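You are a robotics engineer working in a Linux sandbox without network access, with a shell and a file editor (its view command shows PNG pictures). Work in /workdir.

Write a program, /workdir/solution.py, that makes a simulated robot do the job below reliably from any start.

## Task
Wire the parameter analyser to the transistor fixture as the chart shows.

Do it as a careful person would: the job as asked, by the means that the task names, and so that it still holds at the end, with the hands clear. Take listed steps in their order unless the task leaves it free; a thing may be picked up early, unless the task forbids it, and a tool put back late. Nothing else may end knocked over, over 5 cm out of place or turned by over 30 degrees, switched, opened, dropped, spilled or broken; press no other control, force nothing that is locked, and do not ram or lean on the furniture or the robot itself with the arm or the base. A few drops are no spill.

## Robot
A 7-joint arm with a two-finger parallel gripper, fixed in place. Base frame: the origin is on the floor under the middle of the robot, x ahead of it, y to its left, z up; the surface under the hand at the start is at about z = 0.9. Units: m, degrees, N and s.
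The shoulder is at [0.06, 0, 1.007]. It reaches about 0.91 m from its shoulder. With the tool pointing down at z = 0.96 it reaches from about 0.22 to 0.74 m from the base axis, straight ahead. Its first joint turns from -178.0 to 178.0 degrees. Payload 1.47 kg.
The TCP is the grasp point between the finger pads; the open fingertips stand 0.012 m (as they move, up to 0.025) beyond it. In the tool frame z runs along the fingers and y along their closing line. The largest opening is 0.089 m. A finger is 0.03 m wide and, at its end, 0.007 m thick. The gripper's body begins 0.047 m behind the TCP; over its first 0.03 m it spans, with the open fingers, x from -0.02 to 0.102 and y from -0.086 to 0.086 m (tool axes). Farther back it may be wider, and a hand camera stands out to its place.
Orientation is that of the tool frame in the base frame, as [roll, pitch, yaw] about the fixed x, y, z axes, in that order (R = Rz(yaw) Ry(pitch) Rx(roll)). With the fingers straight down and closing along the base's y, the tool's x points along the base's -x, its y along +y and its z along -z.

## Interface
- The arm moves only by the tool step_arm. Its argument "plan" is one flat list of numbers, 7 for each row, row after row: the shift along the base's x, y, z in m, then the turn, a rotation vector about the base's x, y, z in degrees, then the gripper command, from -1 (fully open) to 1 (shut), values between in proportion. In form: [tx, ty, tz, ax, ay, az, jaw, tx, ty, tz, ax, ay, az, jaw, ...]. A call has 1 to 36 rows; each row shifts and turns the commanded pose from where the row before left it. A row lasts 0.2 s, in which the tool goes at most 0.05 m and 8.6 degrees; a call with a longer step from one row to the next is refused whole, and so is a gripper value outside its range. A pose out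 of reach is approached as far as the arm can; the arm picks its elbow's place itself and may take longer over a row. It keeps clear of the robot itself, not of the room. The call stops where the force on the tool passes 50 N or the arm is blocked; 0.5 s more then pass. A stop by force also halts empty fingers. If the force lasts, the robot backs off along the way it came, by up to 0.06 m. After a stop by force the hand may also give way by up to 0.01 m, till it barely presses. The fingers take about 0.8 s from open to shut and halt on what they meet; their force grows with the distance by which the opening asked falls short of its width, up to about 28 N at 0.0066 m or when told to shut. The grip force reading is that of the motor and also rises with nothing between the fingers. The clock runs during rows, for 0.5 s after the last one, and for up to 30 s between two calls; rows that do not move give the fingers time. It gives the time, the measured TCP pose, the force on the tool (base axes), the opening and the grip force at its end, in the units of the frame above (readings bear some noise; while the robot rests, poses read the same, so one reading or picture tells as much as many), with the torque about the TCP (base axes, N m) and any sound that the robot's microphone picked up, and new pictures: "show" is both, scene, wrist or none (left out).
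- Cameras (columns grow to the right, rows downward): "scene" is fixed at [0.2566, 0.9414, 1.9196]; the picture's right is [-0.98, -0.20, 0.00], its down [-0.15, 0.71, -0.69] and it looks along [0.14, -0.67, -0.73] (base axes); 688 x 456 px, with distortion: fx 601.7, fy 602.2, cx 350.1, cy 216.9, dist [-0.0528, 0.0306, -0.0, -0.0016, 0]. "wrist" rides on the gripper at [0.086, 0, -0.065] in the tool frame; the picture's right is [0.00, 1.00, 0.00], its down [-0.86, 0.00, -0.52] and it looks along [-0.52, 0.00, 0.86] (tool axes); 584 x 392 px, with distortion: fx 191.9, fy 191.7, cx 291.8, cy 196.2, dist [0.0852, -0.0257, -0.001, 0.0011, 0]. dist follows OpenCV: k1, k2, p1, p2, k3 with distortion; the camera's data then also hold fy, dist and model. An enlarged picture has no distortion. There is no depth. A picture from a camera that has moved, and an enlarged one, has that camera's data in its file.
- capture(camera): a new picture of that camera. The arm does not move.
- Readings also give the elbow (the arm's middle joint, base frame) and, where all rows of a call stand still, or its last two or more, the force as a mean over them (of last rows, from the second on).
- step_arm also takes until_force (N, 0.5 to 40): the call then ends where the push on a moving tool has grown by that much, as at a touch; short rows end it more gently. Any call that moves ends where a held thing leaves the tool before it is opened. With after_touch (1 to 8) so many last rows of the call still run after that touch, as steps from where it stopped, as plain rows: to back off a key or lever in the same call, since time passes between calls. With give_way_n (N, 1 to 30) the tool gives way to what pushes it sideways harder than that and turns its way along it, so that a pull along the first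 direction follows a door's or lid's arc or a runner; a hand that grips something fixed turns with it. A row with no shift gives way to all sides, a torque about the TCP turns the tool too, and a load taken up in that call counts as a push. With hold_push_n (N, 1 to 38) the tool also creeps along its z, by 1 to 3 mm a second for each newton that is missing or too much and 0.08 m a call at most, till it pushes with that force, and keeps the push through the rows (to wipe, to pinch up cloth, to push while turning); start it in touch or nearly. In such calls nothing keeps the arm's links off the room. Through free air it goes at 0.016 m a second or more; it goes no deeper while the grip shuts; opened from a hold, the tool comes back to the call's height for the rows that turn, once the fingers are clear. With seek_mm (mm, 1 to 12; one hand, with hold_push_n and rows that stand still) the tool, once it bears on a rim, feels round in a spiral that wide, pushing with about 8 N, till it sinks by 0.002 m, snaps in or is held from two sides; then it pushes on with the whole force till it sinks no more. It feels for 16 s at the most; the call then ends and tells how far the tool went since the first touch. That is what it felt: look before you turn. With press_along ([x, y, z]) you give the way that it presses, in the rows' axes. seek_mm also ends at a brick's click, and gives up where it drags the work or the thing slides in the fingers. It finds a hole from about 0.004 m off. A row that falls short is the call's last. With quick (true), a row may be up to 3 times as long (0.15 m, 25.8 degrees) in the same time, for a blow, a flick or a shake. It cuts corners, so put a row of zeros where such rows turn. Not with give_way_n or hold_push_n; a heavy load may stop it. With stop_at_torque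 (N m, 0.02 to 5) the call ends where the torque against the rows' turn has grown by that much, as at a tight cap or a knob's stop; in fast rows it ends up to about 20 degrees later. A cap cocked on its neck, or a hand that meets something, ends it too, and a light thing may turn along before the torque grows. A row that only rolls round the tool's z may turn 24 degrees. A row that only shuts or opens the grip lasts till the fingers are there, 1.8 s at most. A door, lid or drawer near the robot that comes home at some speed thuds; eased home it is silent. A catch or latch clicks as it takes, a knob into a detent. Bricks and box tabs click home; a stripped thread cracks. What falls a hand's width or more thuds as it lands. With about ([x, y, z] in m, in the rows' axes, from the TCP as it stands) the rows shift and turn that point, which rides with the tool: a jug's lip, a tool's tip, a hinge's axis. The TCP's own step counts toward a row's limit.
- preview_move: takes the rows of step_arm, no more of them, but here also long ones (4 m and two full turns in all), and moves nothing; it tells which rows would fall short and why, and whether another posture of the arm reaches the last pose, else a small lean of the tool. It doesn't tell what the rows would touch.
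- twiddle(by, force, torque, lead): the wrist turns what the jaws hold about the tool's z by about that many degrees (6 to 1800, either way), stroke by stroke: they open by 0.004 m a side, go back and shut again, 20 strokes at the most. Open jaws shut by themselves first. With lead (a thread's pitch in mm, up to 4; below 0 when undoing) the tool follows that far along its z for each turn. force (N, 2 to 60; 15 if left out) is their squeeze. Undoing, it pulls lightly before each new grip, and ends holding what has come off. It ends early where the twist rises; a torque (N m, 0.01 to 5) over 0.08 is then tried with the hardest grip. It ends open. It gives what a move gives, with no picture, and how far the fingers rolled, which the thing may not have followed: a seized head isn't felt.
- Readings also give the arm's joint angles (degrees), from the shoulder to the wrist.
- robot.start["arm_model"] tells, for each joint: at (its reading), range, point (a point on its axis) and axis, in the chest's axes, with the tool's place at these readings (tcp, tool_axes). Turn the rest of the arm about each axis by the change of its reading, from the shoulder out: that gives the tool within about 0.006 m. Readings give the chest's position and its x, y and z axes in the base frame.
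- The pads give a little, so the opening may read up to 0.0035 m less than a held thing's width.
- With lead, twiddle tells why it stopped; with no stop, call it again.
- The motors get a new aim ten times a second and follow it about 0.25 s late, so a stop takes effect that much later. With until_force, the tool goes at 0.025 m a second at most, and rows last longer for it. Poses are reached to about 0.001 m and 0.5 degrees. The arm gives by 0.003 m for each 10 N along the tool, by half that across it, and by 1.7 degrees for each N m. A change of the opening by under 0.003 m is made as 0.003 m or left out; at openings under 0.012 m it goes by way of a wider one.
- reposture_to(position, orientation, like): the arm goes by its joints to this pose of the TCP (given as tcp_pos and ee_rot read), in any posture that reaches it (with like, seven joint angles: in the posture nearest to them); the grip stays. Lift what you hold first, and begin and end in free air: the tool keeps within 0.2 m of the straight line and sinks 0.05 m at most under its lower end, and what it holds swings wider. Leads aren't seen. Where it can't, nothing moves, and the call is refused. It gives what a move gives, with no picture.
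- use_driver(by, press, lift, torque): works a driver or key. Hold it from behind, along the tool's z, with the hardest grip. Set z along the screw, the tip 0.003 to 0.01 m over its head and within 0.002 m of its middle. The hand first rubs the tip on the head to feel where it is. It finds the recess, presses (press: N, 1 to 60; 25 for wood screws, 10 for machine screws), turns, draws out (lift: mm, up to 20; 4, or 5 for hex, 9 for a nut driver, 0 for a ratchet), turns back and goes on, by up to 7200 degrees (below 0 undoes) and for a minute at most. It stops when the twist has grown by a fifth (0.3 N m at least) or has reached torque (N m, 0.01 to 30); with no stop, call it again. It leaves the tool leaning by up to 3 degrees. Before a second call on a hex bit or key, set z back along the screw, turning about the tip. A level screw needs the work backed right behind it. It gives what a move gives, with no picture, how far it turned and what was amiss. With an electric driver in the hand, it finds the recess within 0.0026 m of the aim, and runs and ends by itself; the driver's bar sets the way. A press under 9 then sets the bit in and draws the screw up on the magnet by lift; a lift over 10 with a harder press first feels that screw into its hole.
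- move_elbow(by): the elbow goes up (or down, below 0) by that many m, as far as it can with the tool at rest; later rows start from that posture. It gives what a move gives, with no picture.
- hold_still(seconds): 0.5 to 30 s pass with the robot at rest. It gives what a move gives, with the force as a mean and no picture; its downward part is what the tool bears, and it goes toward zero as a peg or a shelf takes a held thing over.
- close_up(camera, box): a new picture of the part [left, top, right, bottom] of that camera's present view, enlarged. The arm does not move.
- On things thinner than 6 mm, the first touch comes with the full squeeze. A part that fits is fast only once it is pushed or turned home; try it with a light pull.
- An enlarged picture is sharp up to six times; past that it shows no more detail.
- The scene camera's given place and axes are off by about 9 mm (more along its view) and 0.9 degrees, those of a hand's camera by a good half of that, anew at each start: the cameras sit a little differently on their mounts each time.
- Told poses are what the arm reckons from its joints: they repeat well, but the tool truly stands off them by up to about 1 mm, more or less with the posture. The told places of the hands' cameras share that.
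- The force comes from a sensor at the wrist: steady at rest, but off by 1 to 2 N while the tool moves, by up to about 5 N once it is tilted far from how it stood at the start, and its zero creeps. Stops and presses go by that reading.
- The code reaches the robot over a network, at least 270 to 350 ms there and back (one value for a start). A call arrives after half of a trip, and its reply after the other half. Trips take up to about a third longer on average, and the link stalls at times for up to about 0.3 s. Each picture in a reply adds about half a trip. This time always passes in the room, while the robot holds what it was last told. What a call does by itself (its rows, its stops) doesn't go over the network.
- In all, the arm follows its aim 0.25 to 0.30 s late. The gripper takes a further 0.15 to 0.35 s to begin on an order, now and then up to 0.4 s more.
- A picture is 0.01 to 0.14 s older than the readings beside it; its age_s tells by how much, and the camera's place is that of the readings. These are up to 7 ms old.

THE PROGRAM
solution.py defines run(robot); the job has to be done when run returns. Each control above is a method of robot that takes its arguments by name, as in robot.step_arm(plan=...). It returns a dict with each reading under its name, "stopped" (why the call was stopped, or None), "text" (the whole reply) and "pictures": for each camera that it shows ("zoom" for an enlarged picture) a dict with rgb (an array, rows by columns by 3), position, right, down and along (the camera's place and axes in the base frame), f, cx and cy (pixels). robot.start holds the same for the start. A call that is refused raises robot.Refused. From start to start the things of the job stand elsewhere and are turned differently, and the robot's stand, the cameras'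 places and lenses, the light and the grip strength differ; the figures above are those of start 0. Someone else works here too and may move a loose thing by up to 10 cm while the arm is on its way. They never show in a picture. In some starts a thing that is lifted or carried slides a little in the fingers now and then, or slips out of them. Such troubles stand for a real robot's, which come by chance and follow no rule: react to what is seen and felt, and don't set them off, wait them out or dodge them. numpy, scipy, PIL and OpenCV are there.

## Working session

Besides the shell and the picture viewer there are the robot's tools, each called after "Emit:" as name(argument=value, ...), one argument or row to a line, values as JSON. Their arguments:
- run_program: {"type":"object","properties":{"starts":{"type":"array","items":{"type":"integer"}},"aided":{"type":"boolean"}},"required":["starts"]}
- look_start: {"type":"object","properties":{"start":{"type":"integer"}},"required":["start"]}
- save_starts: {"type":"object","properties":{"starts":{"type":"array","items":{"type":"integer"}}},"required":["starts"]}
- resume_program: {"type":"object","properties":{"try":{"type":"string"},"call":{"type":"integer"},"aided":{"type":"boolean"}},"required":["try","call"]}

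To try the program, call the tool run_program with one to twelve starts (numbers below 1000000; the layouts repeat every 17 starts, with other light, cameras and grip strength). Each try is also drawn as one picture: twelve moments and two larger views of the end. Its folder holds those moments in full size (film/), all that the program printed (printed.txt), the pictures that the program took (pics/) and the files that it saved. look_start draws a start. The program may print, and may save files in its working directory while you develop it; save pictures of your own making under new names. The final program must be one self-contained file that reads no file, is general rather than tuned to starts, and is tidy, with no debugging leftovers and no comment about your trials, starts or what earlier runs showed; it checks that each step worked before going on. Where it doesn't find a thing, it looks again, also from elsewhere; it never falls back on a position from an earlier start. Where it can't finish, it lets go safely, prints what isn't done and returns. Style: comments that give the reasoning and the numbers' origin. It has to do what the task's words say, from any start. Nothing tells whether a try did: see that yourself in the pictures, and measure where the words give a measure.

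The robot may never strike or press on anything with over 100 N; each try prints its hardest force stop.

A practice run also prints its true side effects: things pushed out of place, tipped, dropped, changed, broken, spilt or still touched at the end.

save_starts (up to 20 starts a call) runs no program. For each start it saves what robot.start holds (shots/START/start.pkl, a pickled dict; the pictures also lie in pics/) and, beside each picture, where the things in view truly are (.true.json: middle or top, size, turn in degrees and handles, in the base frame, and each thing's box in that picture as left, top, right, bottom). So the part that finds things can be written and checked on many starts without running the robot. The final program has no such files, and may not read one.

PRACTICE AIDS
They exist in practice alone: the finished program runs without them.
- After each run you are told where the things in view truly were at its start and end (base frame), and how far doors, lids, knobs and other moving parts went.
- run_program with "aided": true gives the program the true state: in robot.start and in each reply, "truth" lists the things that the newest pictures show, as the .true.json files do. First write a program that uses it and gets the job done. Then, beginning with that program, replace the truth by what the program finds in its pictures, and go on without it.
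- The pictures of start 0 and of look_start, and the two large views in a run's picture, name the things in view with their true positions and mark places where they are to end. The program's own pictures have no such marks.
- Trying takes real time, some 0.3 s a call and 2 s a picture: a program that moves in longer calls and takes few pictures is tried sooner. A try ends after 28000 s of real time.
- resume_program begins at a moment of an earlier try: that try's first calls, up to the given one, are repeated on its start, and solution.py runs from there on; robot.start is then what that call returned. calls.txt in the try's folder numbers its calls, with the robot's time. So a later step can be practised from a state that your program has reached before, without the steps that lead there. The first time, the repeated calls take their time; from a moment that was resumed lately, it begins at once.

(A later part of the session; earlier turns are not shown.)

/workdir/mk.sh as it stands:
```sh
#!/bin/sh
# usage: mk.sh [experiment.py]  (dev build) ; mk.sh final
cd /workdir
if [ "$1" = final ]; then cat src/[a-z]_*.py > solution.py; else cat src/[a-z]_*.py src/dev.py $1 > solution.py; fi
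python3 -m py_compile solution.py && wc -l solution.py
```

```bash
cd /workdir && cat src/e_plugs.py src/f_handle.py
```

```text
# ---------------------------------------------------------------- finding plugs

# A plug along its pin, from its middle: the relief's end, the body's two ends, the pin's tip.
RELIEF_END, BODY_REAR, BODY_FRONT, PIN_TIP = -0.026, -0.0155, 0.0135, 0.028
PLUG_WIDTH, CORD_WIDTH = 0.013, 0.0036
# Hues (degrees) of the insulation, with the grey table as white, and how far each may stray.
HUES = {"red": (2, 13), "orange": (25, 13), "yellow": (52, 16), "green": (137, 35), "blue": (212, 25)}
COLOURS = (*HUES, "black", "white")


class Plug:
    """A plug that lies flat: its middle, the azimuth of its pin, and how well it matched."""

    def __init__(self, colour, centre, azimuth, score):
        self.colour, self.centre, self.azimuth, self.score = colour, centre, azimuth, score

    def point(self, along):
        return self.centre + along * heading(self.azimuth)

    def top(self):
        """Points of its upper side, for keeping the fingers off it."""
        across = heading(self.azimuth + 90) * PLUG_WIDTH / 2
        body = [self.point(along) + side * across for along in np.linspace(BODY_REAR, BODY_FRONT, 7) for side in (-1, 0, 1)]
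        ends = [self.point(along) for along in (RELIEF_END, -0.021, 0.02, PIN_TIP)]
        return np.vstack([np.array(body) + UP * PLUG_WIDTH / 2, np.array(ends) + UP * 0.003])


def hue_and_chroma(tone):
    """These two stay as they are under a white highlight."""
    x = tone[..., 0] - (tone[..., 1] + tone[..., 2]) / 2
    y = (tone[..., 1] - tone[..., 2]) * np.sqrt(3) / 2
    return np.degrees(np.arctan2(y, x)), np.hypot(x, y)


def ramp(values, zero_at, one_at):
    return np.clip((values - zero_at) / (one_at - zero_at), 0, 1)


class Patch:
    """A level patch as seen from above, pieced from views; tone is the colour over the table's."""

    def __init__(self, views, grid, hidden):
        self.grid = grid
        self.cell = float(np.linalg.norm(grid[0, 1] - grid[0, 0]))
        self.azimuth = azimuth_of(grid[0, 0] - grid[1, 0])
        self.tone = np.ones(grid.shape, np.float32)
        self.seen = np.zeros(grid.shape[:2], bool)
        for view in views:
            colours, seen = view.sample(grid)
            seen &= ~hidden(view, grid)
            if seen.sum() > 100:
                # Each picture has its own exposure. The table is most of its lighter half.
                light = colours[seen & (colours.sum(-1) >= np.median(colours[seen].sum(-1)))]
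                self.tone[seen] = colours[seen] / np.percentile(light, 30, axis=0)
                self.seen |= seen
        # The table's own shading and glare: a median over 5 cm, more than any plug covers.
        coarse = cv2.resize(self.tone, None, fx=self.cell / 0.004, fy=self.cell / 0.004, interpolation=cv2.INTER_AREA)
        coarse = cv2.medianBlur(np.uint8(np.clip(coarse * 150, 0, 255)), 13)
        self.ground = cv2.resize(np.float32(coarse) / 150, grid.shape[1::-1], interpolation=cv2.INTER_LINEAR)

    def paint(self, colour):
        """How much each cell has this colour: 1 on a lead, 0 on the table."""
        tone = cv2.GaussianBlur(self.tone, (0, 0), max(0.0005 / self.cell, 0.5))
        hue, chroma = hue_and_chroma(tone)
        saturation = chroma / tone.max(-1).clip(0.45)
        grey = ramp(saturation, 0.3, 0.18)
        if colour in HUES:
            middle, spread = HUES[colour]
            amount = ramp(np.abs(wrap(hue - middle)), spread, 0.6 * spread) * ramp(saturation, 0.15, 0.38)
        elif colour == "black":
            amount = grey * ramp(tone.mean(-1) / self.ground.mean(-1).clip(0.6), 0.78, 0.55)
        else:
            # White is only a seventh lighter than the table and a little warmer; the shadow
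            # round it counts against the surroundings and so helps.
            step = tone - self.ground
            amount = grey * np.clip((step.mean(-1) + step[..., 0] - step[..., 2] - 0.04) / 0.18, -0.1, 1)
        return np.float32(amount * self.seen)

    def anything(self):
        """How much each cell is covered by a lead of whatever colour."""
        return np.max([self.paint(colour) for colour in COLOURS], axis=0)


def plug_filter(cell, angle, blur):
    """Weights that sum to about 1 on a plug's paint; angle is the pin's, from the patch's top."""
    reach = int(0.044 / cell)
    down, right = cell * np.mgrid[-reach:reach + 1, -reach:reach + 1]
    c, s = np.cos(np.radians(angle)), np.sin(np.radians(angle))
    along, aside = -down * c - right * s, np.abs(down * s - right * c)
    half = PLUG_WIDTH / 2

    def zone(rear, front, inner, outer):
        inside = np.minimum(np.minimum(along - rear, front - along), np.minimum(aside - inner, outer - aside))
        weights = np.clip(inside / cell + 0.5, 0, 1)
        return weights / weights.sum()

    body = zone(BODY_REAR, BODY_FRONT, -1, half) * 0.75
    # The relief and the cord share the body's colour and the pin doesn't: that tells the ends apart.
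    cord = zone(RELIEF_END - 0.012, BODY_REAR, -1, 0.0025) * 0.25
    flanks = zone(BODY_REAR, BODY_FRONT, half + blur, half + blur + 0.004) * 0.7
    nose = zone(BODY_FRONT + blur, BODY_FRONT + blur + 0.008, -1, half) * 0.25
    shoulders = zone(BODY_REAR - blur - 0.008, BODY_REAR - blur, 0.0045, half + 0.003) * 0.2
    return np.float32(body + cord - flanks - nose - shoulders)


def find_plugs(patch, colour, blur, least=0.42):
    """The plugs of this colour in a patch, best first. blur is the doubt about their outline."""
    paint = patch.paint(colour)
    best, angles = np.full(paint.shape, -1.0), np.zeros(paint.shape)
    for angle in range(0, 360, 10):
        score = cv2.filter2D(paint, -1, plug_filter(patch.cell, angle, blur), borderType=cv2.BORDER_CONSTANT)
        angles[score > best] = angle
        best = np.maximum(best, score)
    # A real plug lies on the light table, unlike a key of the keyboard.
    best *= ramp(patch.ground.mean(-1), 0.5, 0.65)
    # It also has a cord, unlike a stripe of floor tape. Gaps where other cords cross are bridged.
    pieces, _ = ndimage.label(ndimage.maximum_filter(paint > 0.3, 2 * int(0.003 / patch.cell) + 1), np.ones((3, 3)))
    tops = np.argwhere((best == ndimage.maximum_filter(best, int(0.025 / patch.cell))) & (best > least))
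    plugs = []
    margin, slack = int(0.044 / patch.cell), int(np.ceil(0.003 / patch.cell))
    padded = np.pad(paint, margin + slack)
    for row, column in tops:
        window = padded[row:row + 2 * (margin + slack) + 1, column:column + 2 * (margin + slack) + 1]
        fits = [(peak(cv2.matchTemplate(window, plug_filter(patch.cell, angle, blur), cv2.TM_CCORR)), angle)
                for angle in angles[row, column] + np.arange(-9, 9.1, 1.5)]
        (down, right, _), angle = max(fits, key=lambda fit: fit[0][2])
        centre = grid_point(patch.grid, row + down - slack, column + right - slack)
        extent = np.linalg.norm(patch.grid[pieces == pieces[row, column]] - centre, axis=1).max()
        score = best[row, column] * (1.0 if extent > 0.05 else 0.8)
        plugs.append(Plug(colour, centre, wrap(patch.azimuth + angle), float(score)))
    return sorted(plugs, key=lambda plug: -plug.score)


def find_cord(patch, colour):
    """Points on the middle line of this colour's cord where it runs fairly straight, and its azimuths."""
    paint = patch.paint(colour)
    half_width = cv2.distanceTransform(np.uint8(paint > 0.45), cv2.DIST_L2, 5) * patch.cell
    smooth = cv2.GaussianBlur(paint, (0, 0), 0.001 / patch.cell)
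    # Squared, the gradients on a cord's two flanks agree; their mean gives its direction.
    square = (cv2.Sobel(smooth, -1, 1, 0) + 1j * cv2.Sobel(smooth, -1, 0, 1)) ** 2
    mean = ndimage.gaussian_filter(square, 0.006 / patch.cell)
    straight = np.abs(mean) > 0.8 * ndimage.gaussian_filter(np.abs(square), 0.006 / patch.cell)
    widest = ndimage.maximum_filter(half_width, 2 * int(0.003 / patch.cell) + 1)
    middle = straight & (half_width > 0.001) & (half_width > widest - 0.5 * patch.cell) & (widest < 0.0032)
    # Short pieces are glints or grain.
    pieces, count = ndimage.label(ndimage.maximum_filter(middle, 2 * int(0.003 / patch.cell) + 1), np.ones((3, 3)))
    spans = [0.0] + [np.hypot(a.stop - a.start, b.stop - b.start) * patch.cell for a, b in ndimage.find_objects(pieces)]
    middle &= np.array(spans)[pieces] > 0.03
    return patch.grid[middle], patch.azimuth - np.degrees(np.angle(mean[middle])) / 2


# ---------------------------------------------------------------- handling leads on the table

# The hand takes a lying plug leaning this far toward its pin. Turned by a right angle, it then
# leans 40 degrees the other way with the pin down, and the cord leaves freely beside the fingers.
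PICK_TILT = 50
# The finger corner that is lowest in that lean, and the place along the plug where it goes.
FINGER_CORNER, CORNER_ALONG = np.array([-0.015, 0.0, 0.024]), -0.010
# What the opening reads with a plug gripped squarely, with one gripped anyhow, and with a cord.
SQUARE_HOLD, ANY_HOLD, CORD_HOLD = (0.0115, 0.0142), (0.010, 0.03), (0.0012, 0.0045)


class Grasp:
    """A way to take what lies at a point of the table: the hand leans by tilt toward the azimuth,
    is rolled about that direction, and sets its lowest corner down this far along from the point."""

    def __init__(self, point, azimuth, tilt=PICK_TILT, roll=0, opening=0.022, along=CORNER_ALONG):
        self.point, self.azimuth, self.tilt, self.roll = point, azimuth, tilt, roll
        self.opening, self.along = opening, along

    def pose(self, height=0.0, point=None, swing=0.0):
        """The tool's pose at this height over the grasp, or over another point and swung round."""
        way = heading(self.azimuth + swing)
        axes = turn(way, self.roll) @ lean(self.azimuth + swing, self.tilt)
        # Rolled, one finger's outer edge meets the table first.
        height += (self.opening / 2 + 0.007) * abs(np.sin(np.radians(self.roll)))
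        return (self.point if point is None else point) + self.along * way + UP * height - axes @ FINGER_CORNER, axes

    def meets(self, points, margin=0.0015):
        """Which of these points lie in the fingers or between them."""
        place, axes = self.pose()
        x, y, z = np.abs((points - place) @ axes[:, 0]), np.abs((points - place) @ axes[:, 1]), (points - place) @ axes[:, 2]
        return np.any([(x < wide + margin) & (y < outer + margin) & (z < end + margin)
                       for _, wide, _, outer, _, end in hand_blocks(self.opening)[:2]], axis=0)


class Handler(Bench):
    """Finds leads on the table, takes them up and lays them down."""

    def __init__(self, arm):
        super().__init__(arm)
        self.map = None
        self.bad_places = []

    def on_table(self, point):
        return np.r_[point[:2], self.table]

    def room(self, points):
        """Level distance from the nearer box."""
        return np.min([box.outside(points) for box in self.boxes], axis=0)

    def clearance(self, pose, opening):
        """How far the hand in this pose keeps from the boxes and the plugs that stand in them."""
        points = pose[0] + np.vstack([block_points(block, 0.01) for block in hand_blocks(opening)]) @ pose[1].T
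        gaps = []
        for box in self.boxes:
            over = box.local(points)[:, 2]
            gaps.append(np.maximum(box.outside(points), over).min())
            for index in box.plugged:
                aside = np.linalg.norm((points - box.socket(index))[:, :2], axis=1)
                gaps.append(np.maximum(aside - 0.009, over - STANDING_HEIGHT).min())
        return min(gaps)

    def can_go(self, *poses):
        return self.chain.strain(self.arm.joints, poses, self.table) < 1

    def stage(self, *poses):
        """Take, high over the bench, the posture from which these poses go best; True if there is one."""
        start = self.high_pose(azimuth_of(poses[0][1][:, 0]))
        strain, joints = self.chain.best_posture([start, *poses], self.table)
        log('strain', strain)
        return strain < 1 and self.arm.reposture(*start, joints)

    def withdraw(self):
        """Let go and lift the hand clear of everything."""
        arm = self.arm
        if arm.opening < arm.width + 0.004:
            arm.grip(arm.width + 0.011)
        arm.shift(UP * max(self.table + 0.24 - arm.place[2], 0.0))

    # -------- looking

    def overlook(self, side, aside=0.0):
        """From above: check the boxes, and map the table with a sharper picture of one side."""
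        self.arm.opening = 0.012
        self.go_over()
        self.arm.move(self.high_pose(self.azimuth, aside))
        view = self.arm.look()
        if self.follow_boxes(view):
            self.arm.move(self.high_pose(self.azimuth, aside))
            view = self.arm.look()
        level = UP * (self.table + PLUG_WIDTH / 2)
        half = [self.ahead * ahead + self.left * left * side + level for ahead in (0.24, 0.72) for left in (-0.1, 0.58)]
        grid = level_grid(self.ahead * 0.5 + level, self.azimuth, 0.32, 0.62, 0.0015)
        self.map = Patch([view, self.arm.look_at(half)], grid, self.hidden)

    def look_down(self, point, azimuth, half, then=()):
        """The table round a point from close above, in a posture that suits the poses to come; or None."""
        point = self.on_table(point) + UP * 0.008
        for toward, tilt, after in ((azimuth, 0, then), (azimuth, 0, ()), (self.azimuth, 0, ()), (self.azimuth, 25, ())):
            pose = camera_pose(point - max(0.21, 2.2 * half) * lean(toward, tilt)[:, 2], toward, tilt)
            if self.clearance(pose, 0.012) > 0.015 and self.stage(pose, *after) and self.arm.move(pose):
                grid = level_grid(point, toward, half, 1.45 * half, half / 120)
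                return Patch([self.arm.look_at(grid[::len(grid) - 1, ::grid.shape[1] - 1])], grid, self.hidden)
        return None

    def locate(self, colour, side, then=lambda plug: ()):
        """A lying plug of this colour, by choice on this side, seen from close by, and its neighbours."""
        for look, aside in ((side, 0.0), (-side, 0.0), (side, 0.2 * side), (-side, -0.2 * side)):
            self.overlook(look, aside)
            plugs = [plug for plug in find_plugs(self.map, colour, 0.002) if plug.score > 0.53 and self.room(plug.centre) < 0.45]
            log('rough', [(p.centre, round(p.azimuth, 1), round(p.score, 2)) for p in plugs[:4]])
            # A stretch of cord scores about 0.5 and a plug over 0.7.
            for rough in sorted(plugs, key=lambda plug: -min(plug.score, 0.75) - 0.15 * side * (plug.centre @ self.left))[:3]:
                patch = self.look_down(rough.centre, rough.azimuth, 0.06, then(rough))
                found = find_plugs(patch, colour, 0.0007, 0.62) if patch else []
                log('close', [(p.centre, round(p.azimuth, 1), round(p.score, 2)) for p in found[:2]])
                if found:
                    others = [plug for other in COLOURS for plug in find_plugs(patch, other, 0.0007, 0.62)
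                              if np.linalg.norm(plug.centre - found[0].centre) > 0.008]
                    log('others', [(p.colour, p.centre, round(p.azimuth, 1), round(p.score, 2)) for p in others])
                    return found[0], others
                self.withdraw()
        raise Trouble(f"no loose {colour} plug was found")

    # -------- taking

    def feasible(self, grasp, others, then=()):
        tops = [np.c_[plug.top()[:, :2], np.minimum(plug.top()[:, 2], self.table + PLUG_WIDTH)] for plug in others]
        return (self.clearance(grasp.pose(), grasp.opening) > 0.005 and not any(grasp.meets(top).any() for top in tops)
                and self.can_go(grasp.pose(0.07), grasp.pose(), *then))

    def plug_grasps(self, plug, firm):
        """Grasps of a plug, best first. One that lies skew to the fingers squares itself as they shut.
        A firm grasp is good for plugging in; the others hold less, but do to move the plug."""
        skews = (0, 10, -10, 20, -20, 30, -30)
        choices = (product([0], [PICK_TILT], [0], skews) if firm
                   else product((0, 180), (PICK_TILT, 30, 15, 0), (0, 10, -10, 15, -15, 20, -20), skews))
        for flip, tilt, roll, skew in sorted(choices, key=lambda c: c[0] / 180 - c[1] / 60 + abs(c[2]) / 4 + abs(c[3]) / 10):
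            for opening in (0.022, 0.019):
                yield Grasp(self.on_table(plug.centre), plug.azimuth + flip + skew, tilt, roll, opening + 0.0004 * abs(skew))

    def cord_grasp(self, colour, near, allowed=lambda points: True):
        """A pinch of this colour's cord, as near to a point as there is room for the fingers."""
        self.go_over()
        patch = self.look_down(near, self.azimuth, 0.11)
        if not patch:
            raise Trouble(f"the {colour} cord is out of reach")
        points, azimuths = find_cord(patch, colour)
        own = patch.paint(colour) > 0.2
        foreign = patch.grid[(patch.anything() > 0.6) & ~ndimage.maximum_filter(own, 5)]
        choices = []
        for point, azimuth in list(zip(points[allowed(points) & (self.room(points) > 0.02)], azimuths[allowed(points) & (self.room(points) > 0.02)]))[::6]:
            for flip in (0, 180):
                grasp = Grasp(self.on_table(point), azimuth + flip, 0, 0, 0.013, FINGER_CORNER[0])
                # Another cord under the fingertips would hold them off the table.
                clutter = grasp.meets(foreign).sum() * patch.cell ** 2 if len(foreign) else 0.0
                failed = sum(np.linalg.norm(point - place) < 0.02 for place in self.bad_places)
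                choices.append((np.linalg.norm((point - near)[:2]) + min(clutter, 4e-5) * 3000 + 0.1 * failed
                                + abs(wrap(grasp.azimuth - self.azimuth)) * 1e-4, grasp))
        for cost, grasp in sorted(choices, key=lambda choice: choice[0]):
            if self.feasible(grasp, []):
                log('cord grasp', grasp.point, grasp.azimuth, 'cost', cost, len(choices))
                return grasp
        raise Trouble(f"there is no room to pinch the {colour} cord")

    def take(self, grasp, hold):
        """Feel for the table, shut the fingers and check the opening; gives the view at that moment."""
        arm = self.arm
        log('take', grasp.point, 'az', round(grasp.azimuth), 'tilt', grasp.tilt, 'roll', grasp.roll, 'open', grasp.opening)
        arm.opening = grasp.opening
        if arm.move(grasp.pose(0.07), grasp.pose(0.022)):
            arm.move(grasp.pose(-0.005), step=0.003, until_force=3)
        landed = (arm.tcp - grasp.pose()[0])[2]
        log('landed', round(landed * 1000, 1))
        # On a neighbouring cord the fingers still reach the plug; on a plug they don't.
        if landed < 0.007:
            arm.shift(UP * 0.0007)
            arm.grip(0.0, show="wrist")
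            if arm.width > hold[1] and landed < 0.003 and hold is not CORD_HOLD:
                # A cord that lies close beside the plug came along: grip over it.
                arm.grip(grasp.opening)
                arm.shift(UP * CORD_WIDTH)
                arm.grip(0.0, show="wrist")
            log('width', arm.width)
            if hold[0] < arm.width < hold[1]:
                return View(arm.reply["pictures"]["wrist"], arm.mount)
        self.bad_places.append(grasp.point)
        raise Trouble("the fingers did not get hold of the lead")

    def carry(self, *poses, step=0.025):
        """Move with a lead in the fingers."""
        if not self.arm.move(*poses, step=step) or self.arm.width < CORD_HOLD[0]:
            raise Trouble("the lead slipped out" if self.arm.width < CORD_HOLD[0] else "the arm was stopped")

    def lay_down(self, grasp, point, swing=0.0):
        self.carry(grasp.pose(0.03, point, swing))
        self.arm.move(grasp.pose(-0.003, point, swing), step=0.004, until_force=2.5)
        self.withdraw()

    # -------- making room

    def free_place(self, plug, azimuth, room):
        """The least cluttered place for a plug nearby, this far from the boxes, toward its cord's side."""
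        grid, cell = self.map.grid, self.map.cell
        down, right = cell * np.mgrid[-30:31, -30:31]
        c, s = np.cos(np.radians(azimuth - self.map.azimuth)), np.sin(np.radians(azimuth - self.map.azimuth))
        window = np.float32((np.abs(down * c + right * s) < 0.035) & (np.abs(down * s - right * c) < 0.02))
        cover = np.maximum(self.map.anything(), 0.3 * ~self.map.seen)
        clutter = cv2.filter2D(np.float32(cover), -1, window / window.sum())
        way = self.on_table(plug.centre) - grid * [1, 1, 0] - UP * self.table
        distance = np.linalg.norm(way, axis=-1)
        # The table is known to lie in front of the boxes; going toward the cord keeps that slack.
        in_front = np.any([(np.abs(box.local(grid)[..., 1]) < BOX_HALF_WIDTH + 0.04) & (box.local(grid)[..., 0] < 0)
                           for box in self.boxes], axis=0)
        allowed = in_front & (self.room(grid) > room) & (self.room(grid) < 0.25) & (distance > 0.04)
        cost = 3 * clutter + distance + (way @ heading(plug.azimuth) < 0.35 * distance) * 0.15 + 10 * ~allowed
        return self.on_table(grid[np.unravel_index(np.argmin(cost), cost.shape)])

    def relocate(self, plug, others, room=0.1):
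        """Move a plug to where the hand can take it firmly: by its body, or else by its cord."""
        # With the pin toward the robot the hand would have to lean in from beyond its reach.
        relative = wrap(plug.azimuth - self.azimuth)
        swing = np.clip(relative, -95, 95) - relative
        place = self.free_place(plug, plug.azimuth + swing, room)
        failures = sum(np.linalg.norm(self.on_table(plug.centre) - bad) < 0.012 for bad in self.bad_places)
        log('relocate to', place, 'swing', swing, 'failures', failures)
        for grasp in self.plug_grasps(plug, False) if failures % 2 == 0 else ():
            if self.feasible(grasp, others, [grasp.pose(0.03, place, swing)]):
                self.take(grasp, ANY_HOLD)
                self.carry(grasp.pose(0.006), grasp.pose(0.025, grasp.point + 0.2 * (place - grasp.point), 0.2 * swing), step=0.01)
                return self.lay_down(grasp, place, swing)
        self.withdraw()
        self.bad_places.append(self.on_table(plug.centre))
        grasp = self.cord_grasp(plug.colour, plug.point(-0.06), lambda points: np.linalg.norm(points - plug.centre, axis=1) > 0.045)
        self.take(grasp, CORD_HOLD)
        self.carry(grasp.pose(0.03))
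        # The plug trails behind the pinch, so go on past the place by that much.
        way = (place - grasp.point) / np.linalg.norm(place - grasp.point)
        end = place + way * min(np.linalg.norm(grasp.point - plug.centre), 0.06)
        self.lay_down(grasp, end if 0.07 < self.room(end) < 0.27 else place)
```

```bash
cd /workdir && cat src/g_free.py src/h_wire.py src/dev.py e_main.py e_res.py dv.py
```

```text
class Freer(Handler):
    pass


# ---------------------------------------------------------------- plugging in

# Where the pin's tip stands in the tool frame after a firm grasp, and how deep it goes when seated.
USUAL_TIP, SEATED_DEPTH = np.array([0.0125, 0.0, 0.0495]), 0.0135
# Plugs go home with 35 N at the most; the robot stops itself at 50 N.
HARDEST_PUSH = 41
# The arm yields about half a millimetre for each newton; a little less is safe to correct by.
YIELD = np.array([0.00025, 0.00025, 0.00045])


class Wirer(Freer):
    """Takes plugs to their sockets."""

    def route(self, box, index, azimuth, tip):
        """Poses that bring a plug, taken at this azimuth, from the front to just over its socket."""
        # Twenty degrees off square keep the last joint off its stop.
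        axes = lean(box.azimuth + (160 if wrap(azimuth - self.azimuth) > 0 else -160), PICK_TILT - 90)
        over = box.socket(index) - axes @ tip
        return [(over + UP * 0.07 - heading(box.azimuth) * 0.12, axes), (over + UP * 0.07, axes), (over + UP * 0.025, axes)]

    def push(self, zero, blind):
        """Push down step by step: 'seated', 'missed' (the pin bears on the top) or 'stuck'."""
        arm = self.arm
        arm.heard = ""
        arm.shift(-UP * 0.022, step=0.003, until_force=2)
        touch, record = arm.tcp[2], []
        try:
            for _ in range(18):
                # The arm bends sideways under the push; following that force keeps the pin square.
                arm.shift((arm.force - zero) * YIELD * [1, 1, 0] - UP * 0.003)
                force, sunk = (arm.force - zero)[2], touch - arm.tcp[2]
                record.append(f"{sunk * 1000:.1f}:{force:.1f}({np.hypot(*(arm.force - zero)[:2]):.0f})")
                if "snap" in arm.heard:
                    return "seated"
                # In its socket the pin sinks over 4 mm before the force reaches 10 N.
                if blind and force > 9 and sunk < 0.0025:
                    return "missed"
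                if force > HARDEST_PUSH or sunk > SEATED_DEPTH + 0.006 or arm.width < SQUARE_HOLD[0]:
                    break
            return "stuck"
        finally:
            log('push', arm.heard, 'touch', round(touch, 4), *record)

    def ease(self, zero):
        """Take the strain out of the arm, short of pulling at the plug."""
        for _ in range(2):
            self.arm.shift((self.arm.force - zero - UP * 2) * YIELD, step=0.01)

    def insert(self, grasp, tip, box, index):
        """Seat the held plug in its socket and leave it there; if it won't go, lay it back."""
        arm = self.arm
        route = self.route(box, index, grasp.azimuth, tip)
        self.carry(grasp.pose(0.04), *route)
        socket, axes = box.socket(index), arm.axes
        arm.shift(-UP * 0.011, step=0.005, until_force=4)
        view = arm.look_at([socket + step * heading(box.azimuth + way) + UP * height
                            for step, height in ((0.032, 0), (0, 0.045)) for way in range(0, 360, 90)])
        seen, score = spot_socket(view, socket, 0.006)
        across = view.tool_axes[:, 1]
        along = np.cross(across, UP)
        along *= np.sign(along @ heading(box.azimuth))
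        log('hover score', round(score, 2), 'off', round((seen - socket) @ along * 1000, 1), round((seen - socket) @ across * 1000, 1))
        result = "hidden"
        if score > 0.45:
            # This slanting view is exact across the hand only.
            start = arm.place + socket + across * ((seen - socket) @ across) + UP * 0.008 - view.tcp - view.tool_axes @ tip
            # Between the pads the plug can be out of place only along the hand, so search that way.
            for offset in (0, 0.003, -0.003, 0.006, -0.006, 0.009, -0.009):
                self.carry((start + along * offset, axes))
                zero = arm.force
                result = self.push(zero, True)
                if result != "missed":
                    break
                self.carry((start + along * offset, axes))
        if result == "stuck" and arm.width > SQUARE_HOLD[0]:
            # The plug has slid in the fingers. It stands in its socket, so it can be gripped anew.
            self.ease(zero)
            arm.look_at(socket + UP * np.array([[-0.008], [0.05]]))
            again = (socket - UP * (SEATED_DEPTH - 0.004) - axes @ USUAL_TIP, axes)
            arm.grip(0.021)
            arm.move(again, step=0.005)
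            arm.grip(0.0)
            result = self.push(zero, False)
        if result == "seated":
            self.ease(zero)
            arm.grip(0.024)
            arm.move((arm.place - axes[:, 2] * 0.05, axes), (arm.place - axes[:, 2] * 0.11 + UP * 0.09, axes))
            return
        arm.look_at(socket + UP * np.array([[-0.008], [0.05]]))
        self.carry(route[2], step=0.005)
        self.carry(route[1], route[0], grasp.pose(0.05))
        self.lay_down(grasp, grasp.point)
        if result != "missed":
            self.sweep(box, index)
        raise Trouble(f"the plug did not go into the {box.name}: {result}")

    def sweep(self, box, index):
        """Wipe any cord off an empty socket, toward the front, with the shut fingertips."""
        arm = self.arm
        self.go_over()
        if self.follow_boxes(arm.look()):
            return
        log('sweep')
        arm.grip(0.0)
        wipe = Grasp(box.point(0.04, 0.0) + box.socket(index) - box.centre, box.azimuth, 0, 0, 0.0, FINGER_CORNER[0])
        if arm.move(wipe.pose(0.1), wipe.pose(0.015)):
            arm.move(wipe.pose(-0.003), step=0.003, until_force=2.5)
            arm.shift(UP * 0.0015)
            arm.shift(-heading(box.azimuth) * 0.1, until_force=5)
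        arm.shift(UP * 0.15)

    def connect(self, colour, box, index):
        """One attempt to get one of this lead's plugs into a socket, or at least nearer to that."""
        def onward(grasp):
            return [grasp.pose(0.04), *self.route(box, index, grasp.azimuth, USUAL_TIP)]

        def foreseen(plug):
            grasp = next(self.plug_grasps(plug, True))
            return [grasp.pose(), *onward(grasp)]

        plug, others = self.locate(colour, 1 if box is self.boxes[0] else -1, foreseen)
        tried = any(np.linalg.norm(self.on_table(plug.centre) - place) < 0.012 for place in self.bad_places)
        grasp = next((g for g in self.plug_grasps(plug, True) if not tried and self.feasible(g, others, onward(g))), None)
        if not grasp:
            return self.relocate(plug, others)
        view = self.take(grasp, SQUARE_HOLD)
        tip = grasp.point + PIN_TIP * heading(grasp.azimuth) + UP * PLUG_WIDTH / 2
        tip = (tip - view.tcp) @ view.tool_axes * [1, 0, 1]
        log('tip', tip * 1000)
        self.insert(grasp, tip, box, index)
        box.plugged[index] = colour

    def wire(self, ends):
        """Make these connections (colour, box, socket); one that resists waits for the next round."""
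        for _ in range(3):
            for colour, box, index in ends:
                for _ in range(4):
                    if index in box.plugged:
                        break
                    log('=====', colour, box.name, index)
                    try:
                        self.connect(colour, box, index)
                    except Trouble as trouble:
                        log('TROUBLE', trouble)
                        self.withdraw()




# ---- dev only
_LOG = open('log.txt', 'w')
def log(*a):
    print(*a, file=_LOG, flush=True)
_CALLS = [0]
class _Proxy:
    def __init__(s, robot): s.r = robot; s.start = robot.start; s.Refused = robot.Refused
    def __getattr__(s, name):
        f = getattr(s.r, name)
        def call(**kw):
            _CALLS[0] += 1
            try: r = f(**kw)
            except s.r.Refused as e:
                log('   .', _CALLS[0], name, 'REFUSED', e); raise
            if 'tcp_pos' in r and name not in ('capture', 'close_up'):
                extra=[l for l in r['text'].split('\n') if l.split(':')[0] not in ('t','tcp_pos','ee_rot','wrist_force','moment','gripper_width','grip_force','joint angles','elbow','chest position','chest axes','mean force') and 'joints allow' not in l and not l.startswith('stopped') and 'picture' not in l]
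                log('   .', _CALLS[0], name[:4], r['t'], r['tcp_pos'], 'F', r['wrist_force'], 'w', r['gripper_width'], 'q', [int(v) for v in r['joint angles']], (r['stopped'] or '')[:60], *extra, '[pic]' if r.get('pictures') else '')
            else: log('   .', _CALLS[0], name, kw.get('camera'))
            return r
        return call
np.set_printoptions(precision=4, suppress=True, linewidth=200)
def scene_zoom(w, point, half=150):
    v = View(w.arm.robot.start['pictures']['scene']); u = v.project(point); H, W = v.rgb.shape[:2]; hv = half * H / W
    x = np.clip(u[0], half, W - half); y = np.clip(u[1], hv, H - hv)
    w.arm.robot.close_up(camera='scene', box=[int(x - half), int(y - hv), int(x + half), int(y + hv)])
def run(robot):
    w=Wirer(Arm(_Proxy(robot))); w.survey()
    ends=[]
    for k,(c,f) in enumerate(zip(('red','orange','blue','green','yellow','black','white'),(3,1,4,2,6,7,5))):
        ends+=[(c,w.boxes[0],k),(c,w.boxes[1],f-1)]
    w.wire(ends)
    w.overlook(1)
    for b in w.boxes:
        w.face(b.point(0,0),w.azimuth,35,0.33); w.arm.look_at(b.corners())
    w.go_over()
    log('RESULT',[len(b.plugged) for b in w.boxes])
import re,ast
def restore(robot,name):
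    t=open('/workdir/runs/'+name+'/log.txt').read()
    import pickle
    st=pickle.load(open('/workdir/shots/0/start.pkl','rb'))
    p=_Proxy(robot); p.start=dict(robot.start)
    for k in ('arm_model',): p.start.setdefault(k,st[k])
    if 'wrist' not in (p.start.get('pictures') or {}): p.start['pictures']=dict(wrist=robot.capture(camera='wrist')['pictures']['wrist'],scene=robot.capture(camera='scene')['pictures']['scene'])
    w=Worker(Arm(p)); w.arm.mount=np.array(ast.literal_eval(re.search(r'mount (\[.*\])',t).group(1)))
    m=re.search(r'boxes (\[\[.*\]\]) table (\S+) az (\S+)',t); b=ast.literal_eval(m.group(1)); w.table=float(m.group(2)); w.azimuth=float(m.group(3))
    w.boxes=[Box('analyser',.07,b[0]),Box('fixture',.055,b[1])]
    log('mount',w.arm.mount.tolist()); log('boxes',[x.pose.tolist() for x in w.boxes],'table',w.table,'az',w.azimuth)
    return w
import json, glob, os, sys, pickle, numpy as np, cv2
from PIL import Image
src=''.join(open(f).read() for f in sorted(glob.glob('/workdir/src/[a-z]_*.py')))
def log(*a): pass
exec(compile(src,'sol','exec'))
np.set_printoptions(precision=4, suppress=True, linewidth=200)
def rundir(run): return glob.glob(f'/workdir/runs/{int(run):03d}_*')[0]
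def loadpic(f):
    d=json.load(open(f[:-4]+'.json')); d={k:(np.array(v) if isinstance(v,list) else v) for k,v in d.items()}
    d['rgb']=np.array(Image.open(f).convert('RGB')); return d
def pics(run,pat='*'): return sorted(glob.glob(rundir(run)+f'/pics/{pat}.png'),key=lambda f:int(os.path.basename(f).split('_')[0]))
def pic(run,n): return loadpic([f for f in pics(run,f'{n:03d}_*') if 'scene' not in f or n>0][0])
def show(ims,cols=1,scale=1,name='a'):
    ims=[np.clip(i,0,255).astype(np.uint8) for i in ims]; ims=[np.dstack([i]*3) if i.ndim==2 else i for i in ims]
    if scale!=1: ims=[cv2.resize(i,None,fx=scale,fy=scale,interpolation=cv2.INTER_AREA if scale<1 else cv2.INTER_CUBIC) for i in ims]
    h=max(i.shape[0] for i in ims)+2; w=max(i.shape[1] for i in ims)+2; rows=-(-len(ims)//cols)
    M=np.zeros((rows*h,cols*w,3),np.uint8)
    for k,i in enumerate(ims): M[k//cols*h:k//cols*h+i.shape[0],k%cols*w:k%cols*w+i.shape[1]]=i
    Image.fromarray(M).save(f'/workdir/v/{name}.png'); print('saved',M.shape)
import re,ast
def survey012(s):
    d=glob.glob(f'/workdir/runs/012_start{s}')[0]; t=open(d+'/printed.txt').read()
    mount=np.array(ast.literal_eval(re.search(r'mount (\[.*\])',t).group(1))); b=ast.literal_eval(re.search(r'boxes (\[\[.*\]\])',t).group(1))
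    boxes=[Box('analyser',.07,b[0]),Box('fixture',.055,b[1])]
    fs=sorted(glob.glob(d+'/pics/*.png'))
    return mount,boxes,[View(loadpic(f),mount) for f in fs[2:]]
def truth(s):
    out={}
    for cam in ('scene','wrist'):
        for t in json.load(open(f'/workdir/shots/{s}/pics/000_{cam}.true.json'))['things']:
            if 'plug' in t['name']: out[(t['name'].split()[0],tuple(t['centre']))]=(t['name'].split()[0],np.array(t['centre']),t['yaw']+90)
    return list(out.values())
def rd(run,s): return f'/workdir/runs/{run:03d}_start{s}'
def allpics(run,s): return sorted(glob.glob(rd(run,s)+'/pics/*.png'),key=lambda f:(int(os.path.basename(f).split('_')[0]),f))
def index(run,s):
    "per-plug sections of log.txt: (title, lines, picture files)"
    fs=[f for f in allpics(run,s) if not os.path.basename(f).startswith('000')]
    calls=[l.split() for l in open(rd(run,s)+'/calls.txt')]; T={int(c[0]):float(c[1]) for c in calls if c and c[0].isdigit()}
    secs=[['survey',[],[]]]; k=0
    for l in open(rd(run,s)+'/log.txt'):
        if l.startswith('====='): secs.append([l.strip()[6:],[],[]])
        secs[-1][1].append(l.rstrip().replace('np.float64','').replace('array',''))
        if l.startswith('   .') and (' capture ' in l or ' close_up ' in l or l.rstrip().endswith('[pic]')) and k<len(fs): secs[-1][2].append(fs[k]); k+=1
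    return secs
def getmount(run,s):
    t=open(rd(run,s)+'/log.txt').read(); return np.array(ast.literal_eval(re.search(r'mount (\[.*\])',t).group(1)))
```

```bash
cd /workdir && ./mk.sh e_main.py
```

```text
1215 solution.py
```

Emit:
run_program(
  starts=[1,2,3,6],
)

```text
start 1: the program ran to its end; ended at 1690 s after 1027 calls; force stops 2, the hardest at 85 N; side effects: none; picture: runs/021_start1/film.png
truly, at the start (base frame, m): red lead middle [0.335, -0.087, 0.902]; red plug middle [0.334, 0.245, 0.906], turned 0.0 degrees; red plug middle [0.335, -0.419, 0.906], turned -180.0 degrees; orange lead middle [0.545, 0.034, 0.902]; orange plug middle [0.537, 0.366, 0.906], turned 1.0 degrees; orange plug middle [0.55, -0.298, 0.906], turned -179.0 degrees; blue lead middle [0.289, 0.002, 0.902]; blue plug middle [0.299, 0.334, 0.906], turned -2.0 degrees; blue plug middle [0.275, -0.33, 0.906], turned 178.0 degrees; green lead middle [0.382, 0.055, 0.903]; green plug middle [0.396, 0.386, 0.906], turned -4.0 degrees; green plug middle [0.358, -0.274, 0.906], turned 174.0 degrees; yellow lead middle [0.523, -0.065, 0.902]; yellow plug middle [0.524, 0.267, 0.906], turned 0.0 degrees; yellow plug middle [0.524, -0.397, 0.906], turned -180.0 degrees; black lead middle [0.402, -0.087, 0.902]
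truly, at the end (base frame, m): red lead middle [0.606, 0.025, 0.975]; red plug middle [0.623, 0.244, 0.983], turned 66.0 degrees; red plug middle [0.625, -0.172, 0.969], turned 29.0 degrees; orange lead middle [0.591, 0.077, 0.986]; orange plug middle [0.623, 0.206, 0.983], turned 160.0 degrees; orange plug middle [0.625, -0.096, 0.968], turned 116.0 degrees; blue lead middle [0.56, -0.037, 0.956]; blue plug middle [0.623, 0.168, 0.984], turned 72.0 degrees; blue plug middle [0.625, -0.21, 0.968], turned 113.0 degrees; green lead middle [0.55, -0.018, 0.962]; green plug middle [0.624, 0.13, 0.984], turned 68.0 degrees; green plug middle [0.625, -0.134, 0.97], turned 113.0 degrees; yellow lead middle [0.566, -0.076, 0.953]; yellow plug middle [0.624, 0.092, 0.983], turned 68.0 degrees; yellow plug middle [0.625, -0.286, 0.968], turned 112.0 degrees; black lead middle [0.562, -0.135, 0.96]

start 2: the program ran to its end; ended at 924 s after 493 calls; force stops 0; side effects: none; picture: runs/021_start2/film.png
truly, at the start (base frame, m): red lead middle [0.384, 0.093, 0.902]; red plug middle [0.388, 0.425, 0.906], turned -1.0 degrees; red plug middle [0.381, -0.239, 0.906], turned 179.0 degrees; orange lead middle [0.502, 0.058, 0.902]; orange plug middle [0.496, 0.39, 0.906], turned 1.0 degrees; orange plug middle [0.506, -0.274, 0.906], turned -179.0 degrees; blue lead middle [0.338, -0.003, 0.902]; blue plug middle [0.336, 0.329, 0.906], turned 0.0 degrees; blue plug middle [0.337, -0.335, 0.906], turned -180.0 degrees; green lead middle [0.428, 0.169, 0.903]; green plug middle [0.39, 0.499, 0.906], turned 7.0 degrees; green plug middle [0.487, -0.157, 0.907], turned -163.0 degrees; yellow lead middle [0.595, 0.023, 0.903]; yellow plug middle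 [0.581, 0.354, 0.906], turned 3.0 degrees; yellow plug middle [0.602, -0.309, 0.906], turned -179.0 degrees; black lead middle [0.448, 0.053, 0.902]
truly, at the end (base frame, m): red lead middle [0.637, 0.142, 0.963]; red plug middle [0.675, 0.344, 0.983], turned 69.0 degrees; red plug middle [0.67, -0.062, 0.968], turned 108.0 degrees; orange lead middle [0.627, 0.135, 0.961]; orange plug middle [0.675, 0.306, 0.983], turned 69.0 degrees; orange plug middle [0.673, 0.014, 0.968], turned 109.0 degrees; blue lead middle [0.597, 0.076, 0.952]; blue plug middle [0.675, 0.268, 0.983], turned 70.0 degrees; blue plug middle [0.668, -0.1, 0.968], turned 111.0 degrees; green lead middle [0.595, 0.089, 0.96]; green plug middle [0.675, 0.23, 0.983], turned 68.0 degrees; green plug middle [0.671, -0.024, 0.968], turned 110.0 degrees; yellow lead middle [0.617, 0.037, 0.953]; yellow plug middle [0.675, 0.192, 0.983], turned 68.0 degrees; yellow plug middle [0.664, -0.176, 0.968], turned 109.0 degrees; black lead middle [0.628, -0.016, 0.973]

start 3: the program ran to its end; ended at 1422 s after 772 calls; force stops 0; side effects: none; picture: runs/021_start3/film.png
truly, at the start (base frame, m): red lead middle [0.386, -0.027, 0.902]; red plug middle [0.376, 0.305, 0.906], turned 2.0 degrees; red plug middle [0.396, -0.359, 0.906], turned -178.0 degrees; orange lead middle [0.571, 0.04, 0.902]; orange plug middle [0.624, 0.366, 0.906], turned -8.0 degrees; orange plug middle [0.507, -0.284, 0.906], turned 170.0 degrees; blue lead middle [0.344, -0.002, 0.902]; blue plug middle [0.345, 0.33, 0.906], turned 0.0 degrees; blue plug middle [0.339, -0.333, 0.906], turned 180.0 degrees; green lead middle [0.46, -0.006, 0.903]; green plug middle [0.46, 0.324, 0.906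], turned 0.0 degrees; green plug middle [0.457, -0.332, 0.906], turned -168.0 degrees; yellow lead middle [0.586, -0.061, 0.903]; yellow plug middle [0.587, 0.27, 0.907], turned 4.0 degrees; yellow plug middle [0.581, -0.392, 0.906], turned 179.0 degrees; black lead middle [0.454, -0.121, 0.902]
truly, at the end (base frame, m): red lead middle [0.636, 0.04, 0.963]; red plug middle [0.675, 0.244, 0.983], turned 69.0 degrees; red plug middle [0.67, -0.169, 0.968], turned 110.0 degrees; orange lead middle [0.635, 0.023, 0.977]; orange plug middle [0.675, 0.206, 0.984], turned 65.0 degrees; orange plug middle [0.671, -0.093, 0.968], turned 114.0 degrees; blue lead middle [0.611, -0.032, 0.958]; blue plug middle [0.675, 0.168, 0.983], turned 68.0 degrees; blue plug middle [0.67, -0.207, 0.968], turned 112.0 degrees; green lead middle [0.617, 0.014, 0.972]; green plug middle [0.675, 0.13, 0.984], turned 69.0 degrees; green plug middle [0.671, -0.131, 0.969], turned 107.0 degrees; yellow lead middle [0.603, -0.093, 0.966]; yellow plug middle [0.669, -0.283, 0.968], turned -110.0 degrees; yellow plug middle [0.675, 0.092, 0.983], turned 18.0 degrees; black lead middle [0.639, -0.07, 0.989]

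start 6: the program ran to its end; ended at 1124 s after 617 calls; force stops 1, the hardest at 101 N; side effects: none; picture: runs/021_start6/film.png
truly, at the start (base frame, m): red lead middle [0.23, 0.327, 0.902]; red plug middle [-0.004, 0.563, 0.906], turned 45.0 degrees; red plug middle [0.463, 0.092, 0.906], turned -135.0 degrees; orange lead middle [0.393, 0.333, 0.902]; orange plug middle [0.158, 0.568, 0.906], turned 52.0 degrees; orange plug middle [0.625, 0.096, 0.906], turned -134.0 degrees; blue lead middle [0.236, 0.242, 0.902]; blue plug middle [0.01, 0.485, 0.906], turned 43.0 degrees; blue plug middle [0.46, -0.003, 0.906], turned -137.0 degrees; green lead middle [0.313, 0.37, 0.903]; green plug middle [0.08, 0.606, 0.907], turned 47.0 degrees; green plug middle [0.539, 0.127, 0.906], turned -137.0 degrees; yellow lead middle [0.4, 0.417, 0.902]; yellow plug middle [0.168, 0.655, 0.906], turned 44.0 degrees; yellow plug middle [0.634, 0.181, 0.906], turned -136.0 degrees; black lead middle [0.244, 0.414, 0.902]
truly, at the end (base frame, m): red lead middle [0.391, 0.51, 0.963]; red plug middle [0.269, 0.685, 0.983], turned 114.0 degrees; red plug middle [0.56, 0.375, 0.968], turned 155.0 degrees; orange lead middle [0.382, 0.492, 0.962]; orange plug middle [0.296, 0.658, 0.983], turned 117.0 degrees; orange plug middle [0.507, 0.429, 0.968], turned 152.0 degrees; blue lead middle [0.412, 0.432, 0.953]; blue plug middle [0.323, 0.632, 0.983], turned 115.0 degrees; blue plug middle [0.586, 0.348, 0.968], turned 158.0 degrees; green lead middle [0.44, 0.451, 0.978]; green plug middle [0.35, 0.605, 0.983], turned 113.0 degrees; green plug middle [0.533, 0.402, 0.968], turned 157.0 degrees; yellow lead middle [0.449, 0.424, 0.954]; yellow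 plug middle [0.377, 0.578, 0.983], turned 113.0 degrees; yellow plug middle [0.64, 0.293, 0.968], turned -114.0 degrees; black lead middle [0.497, 0.367, 0.959]
```

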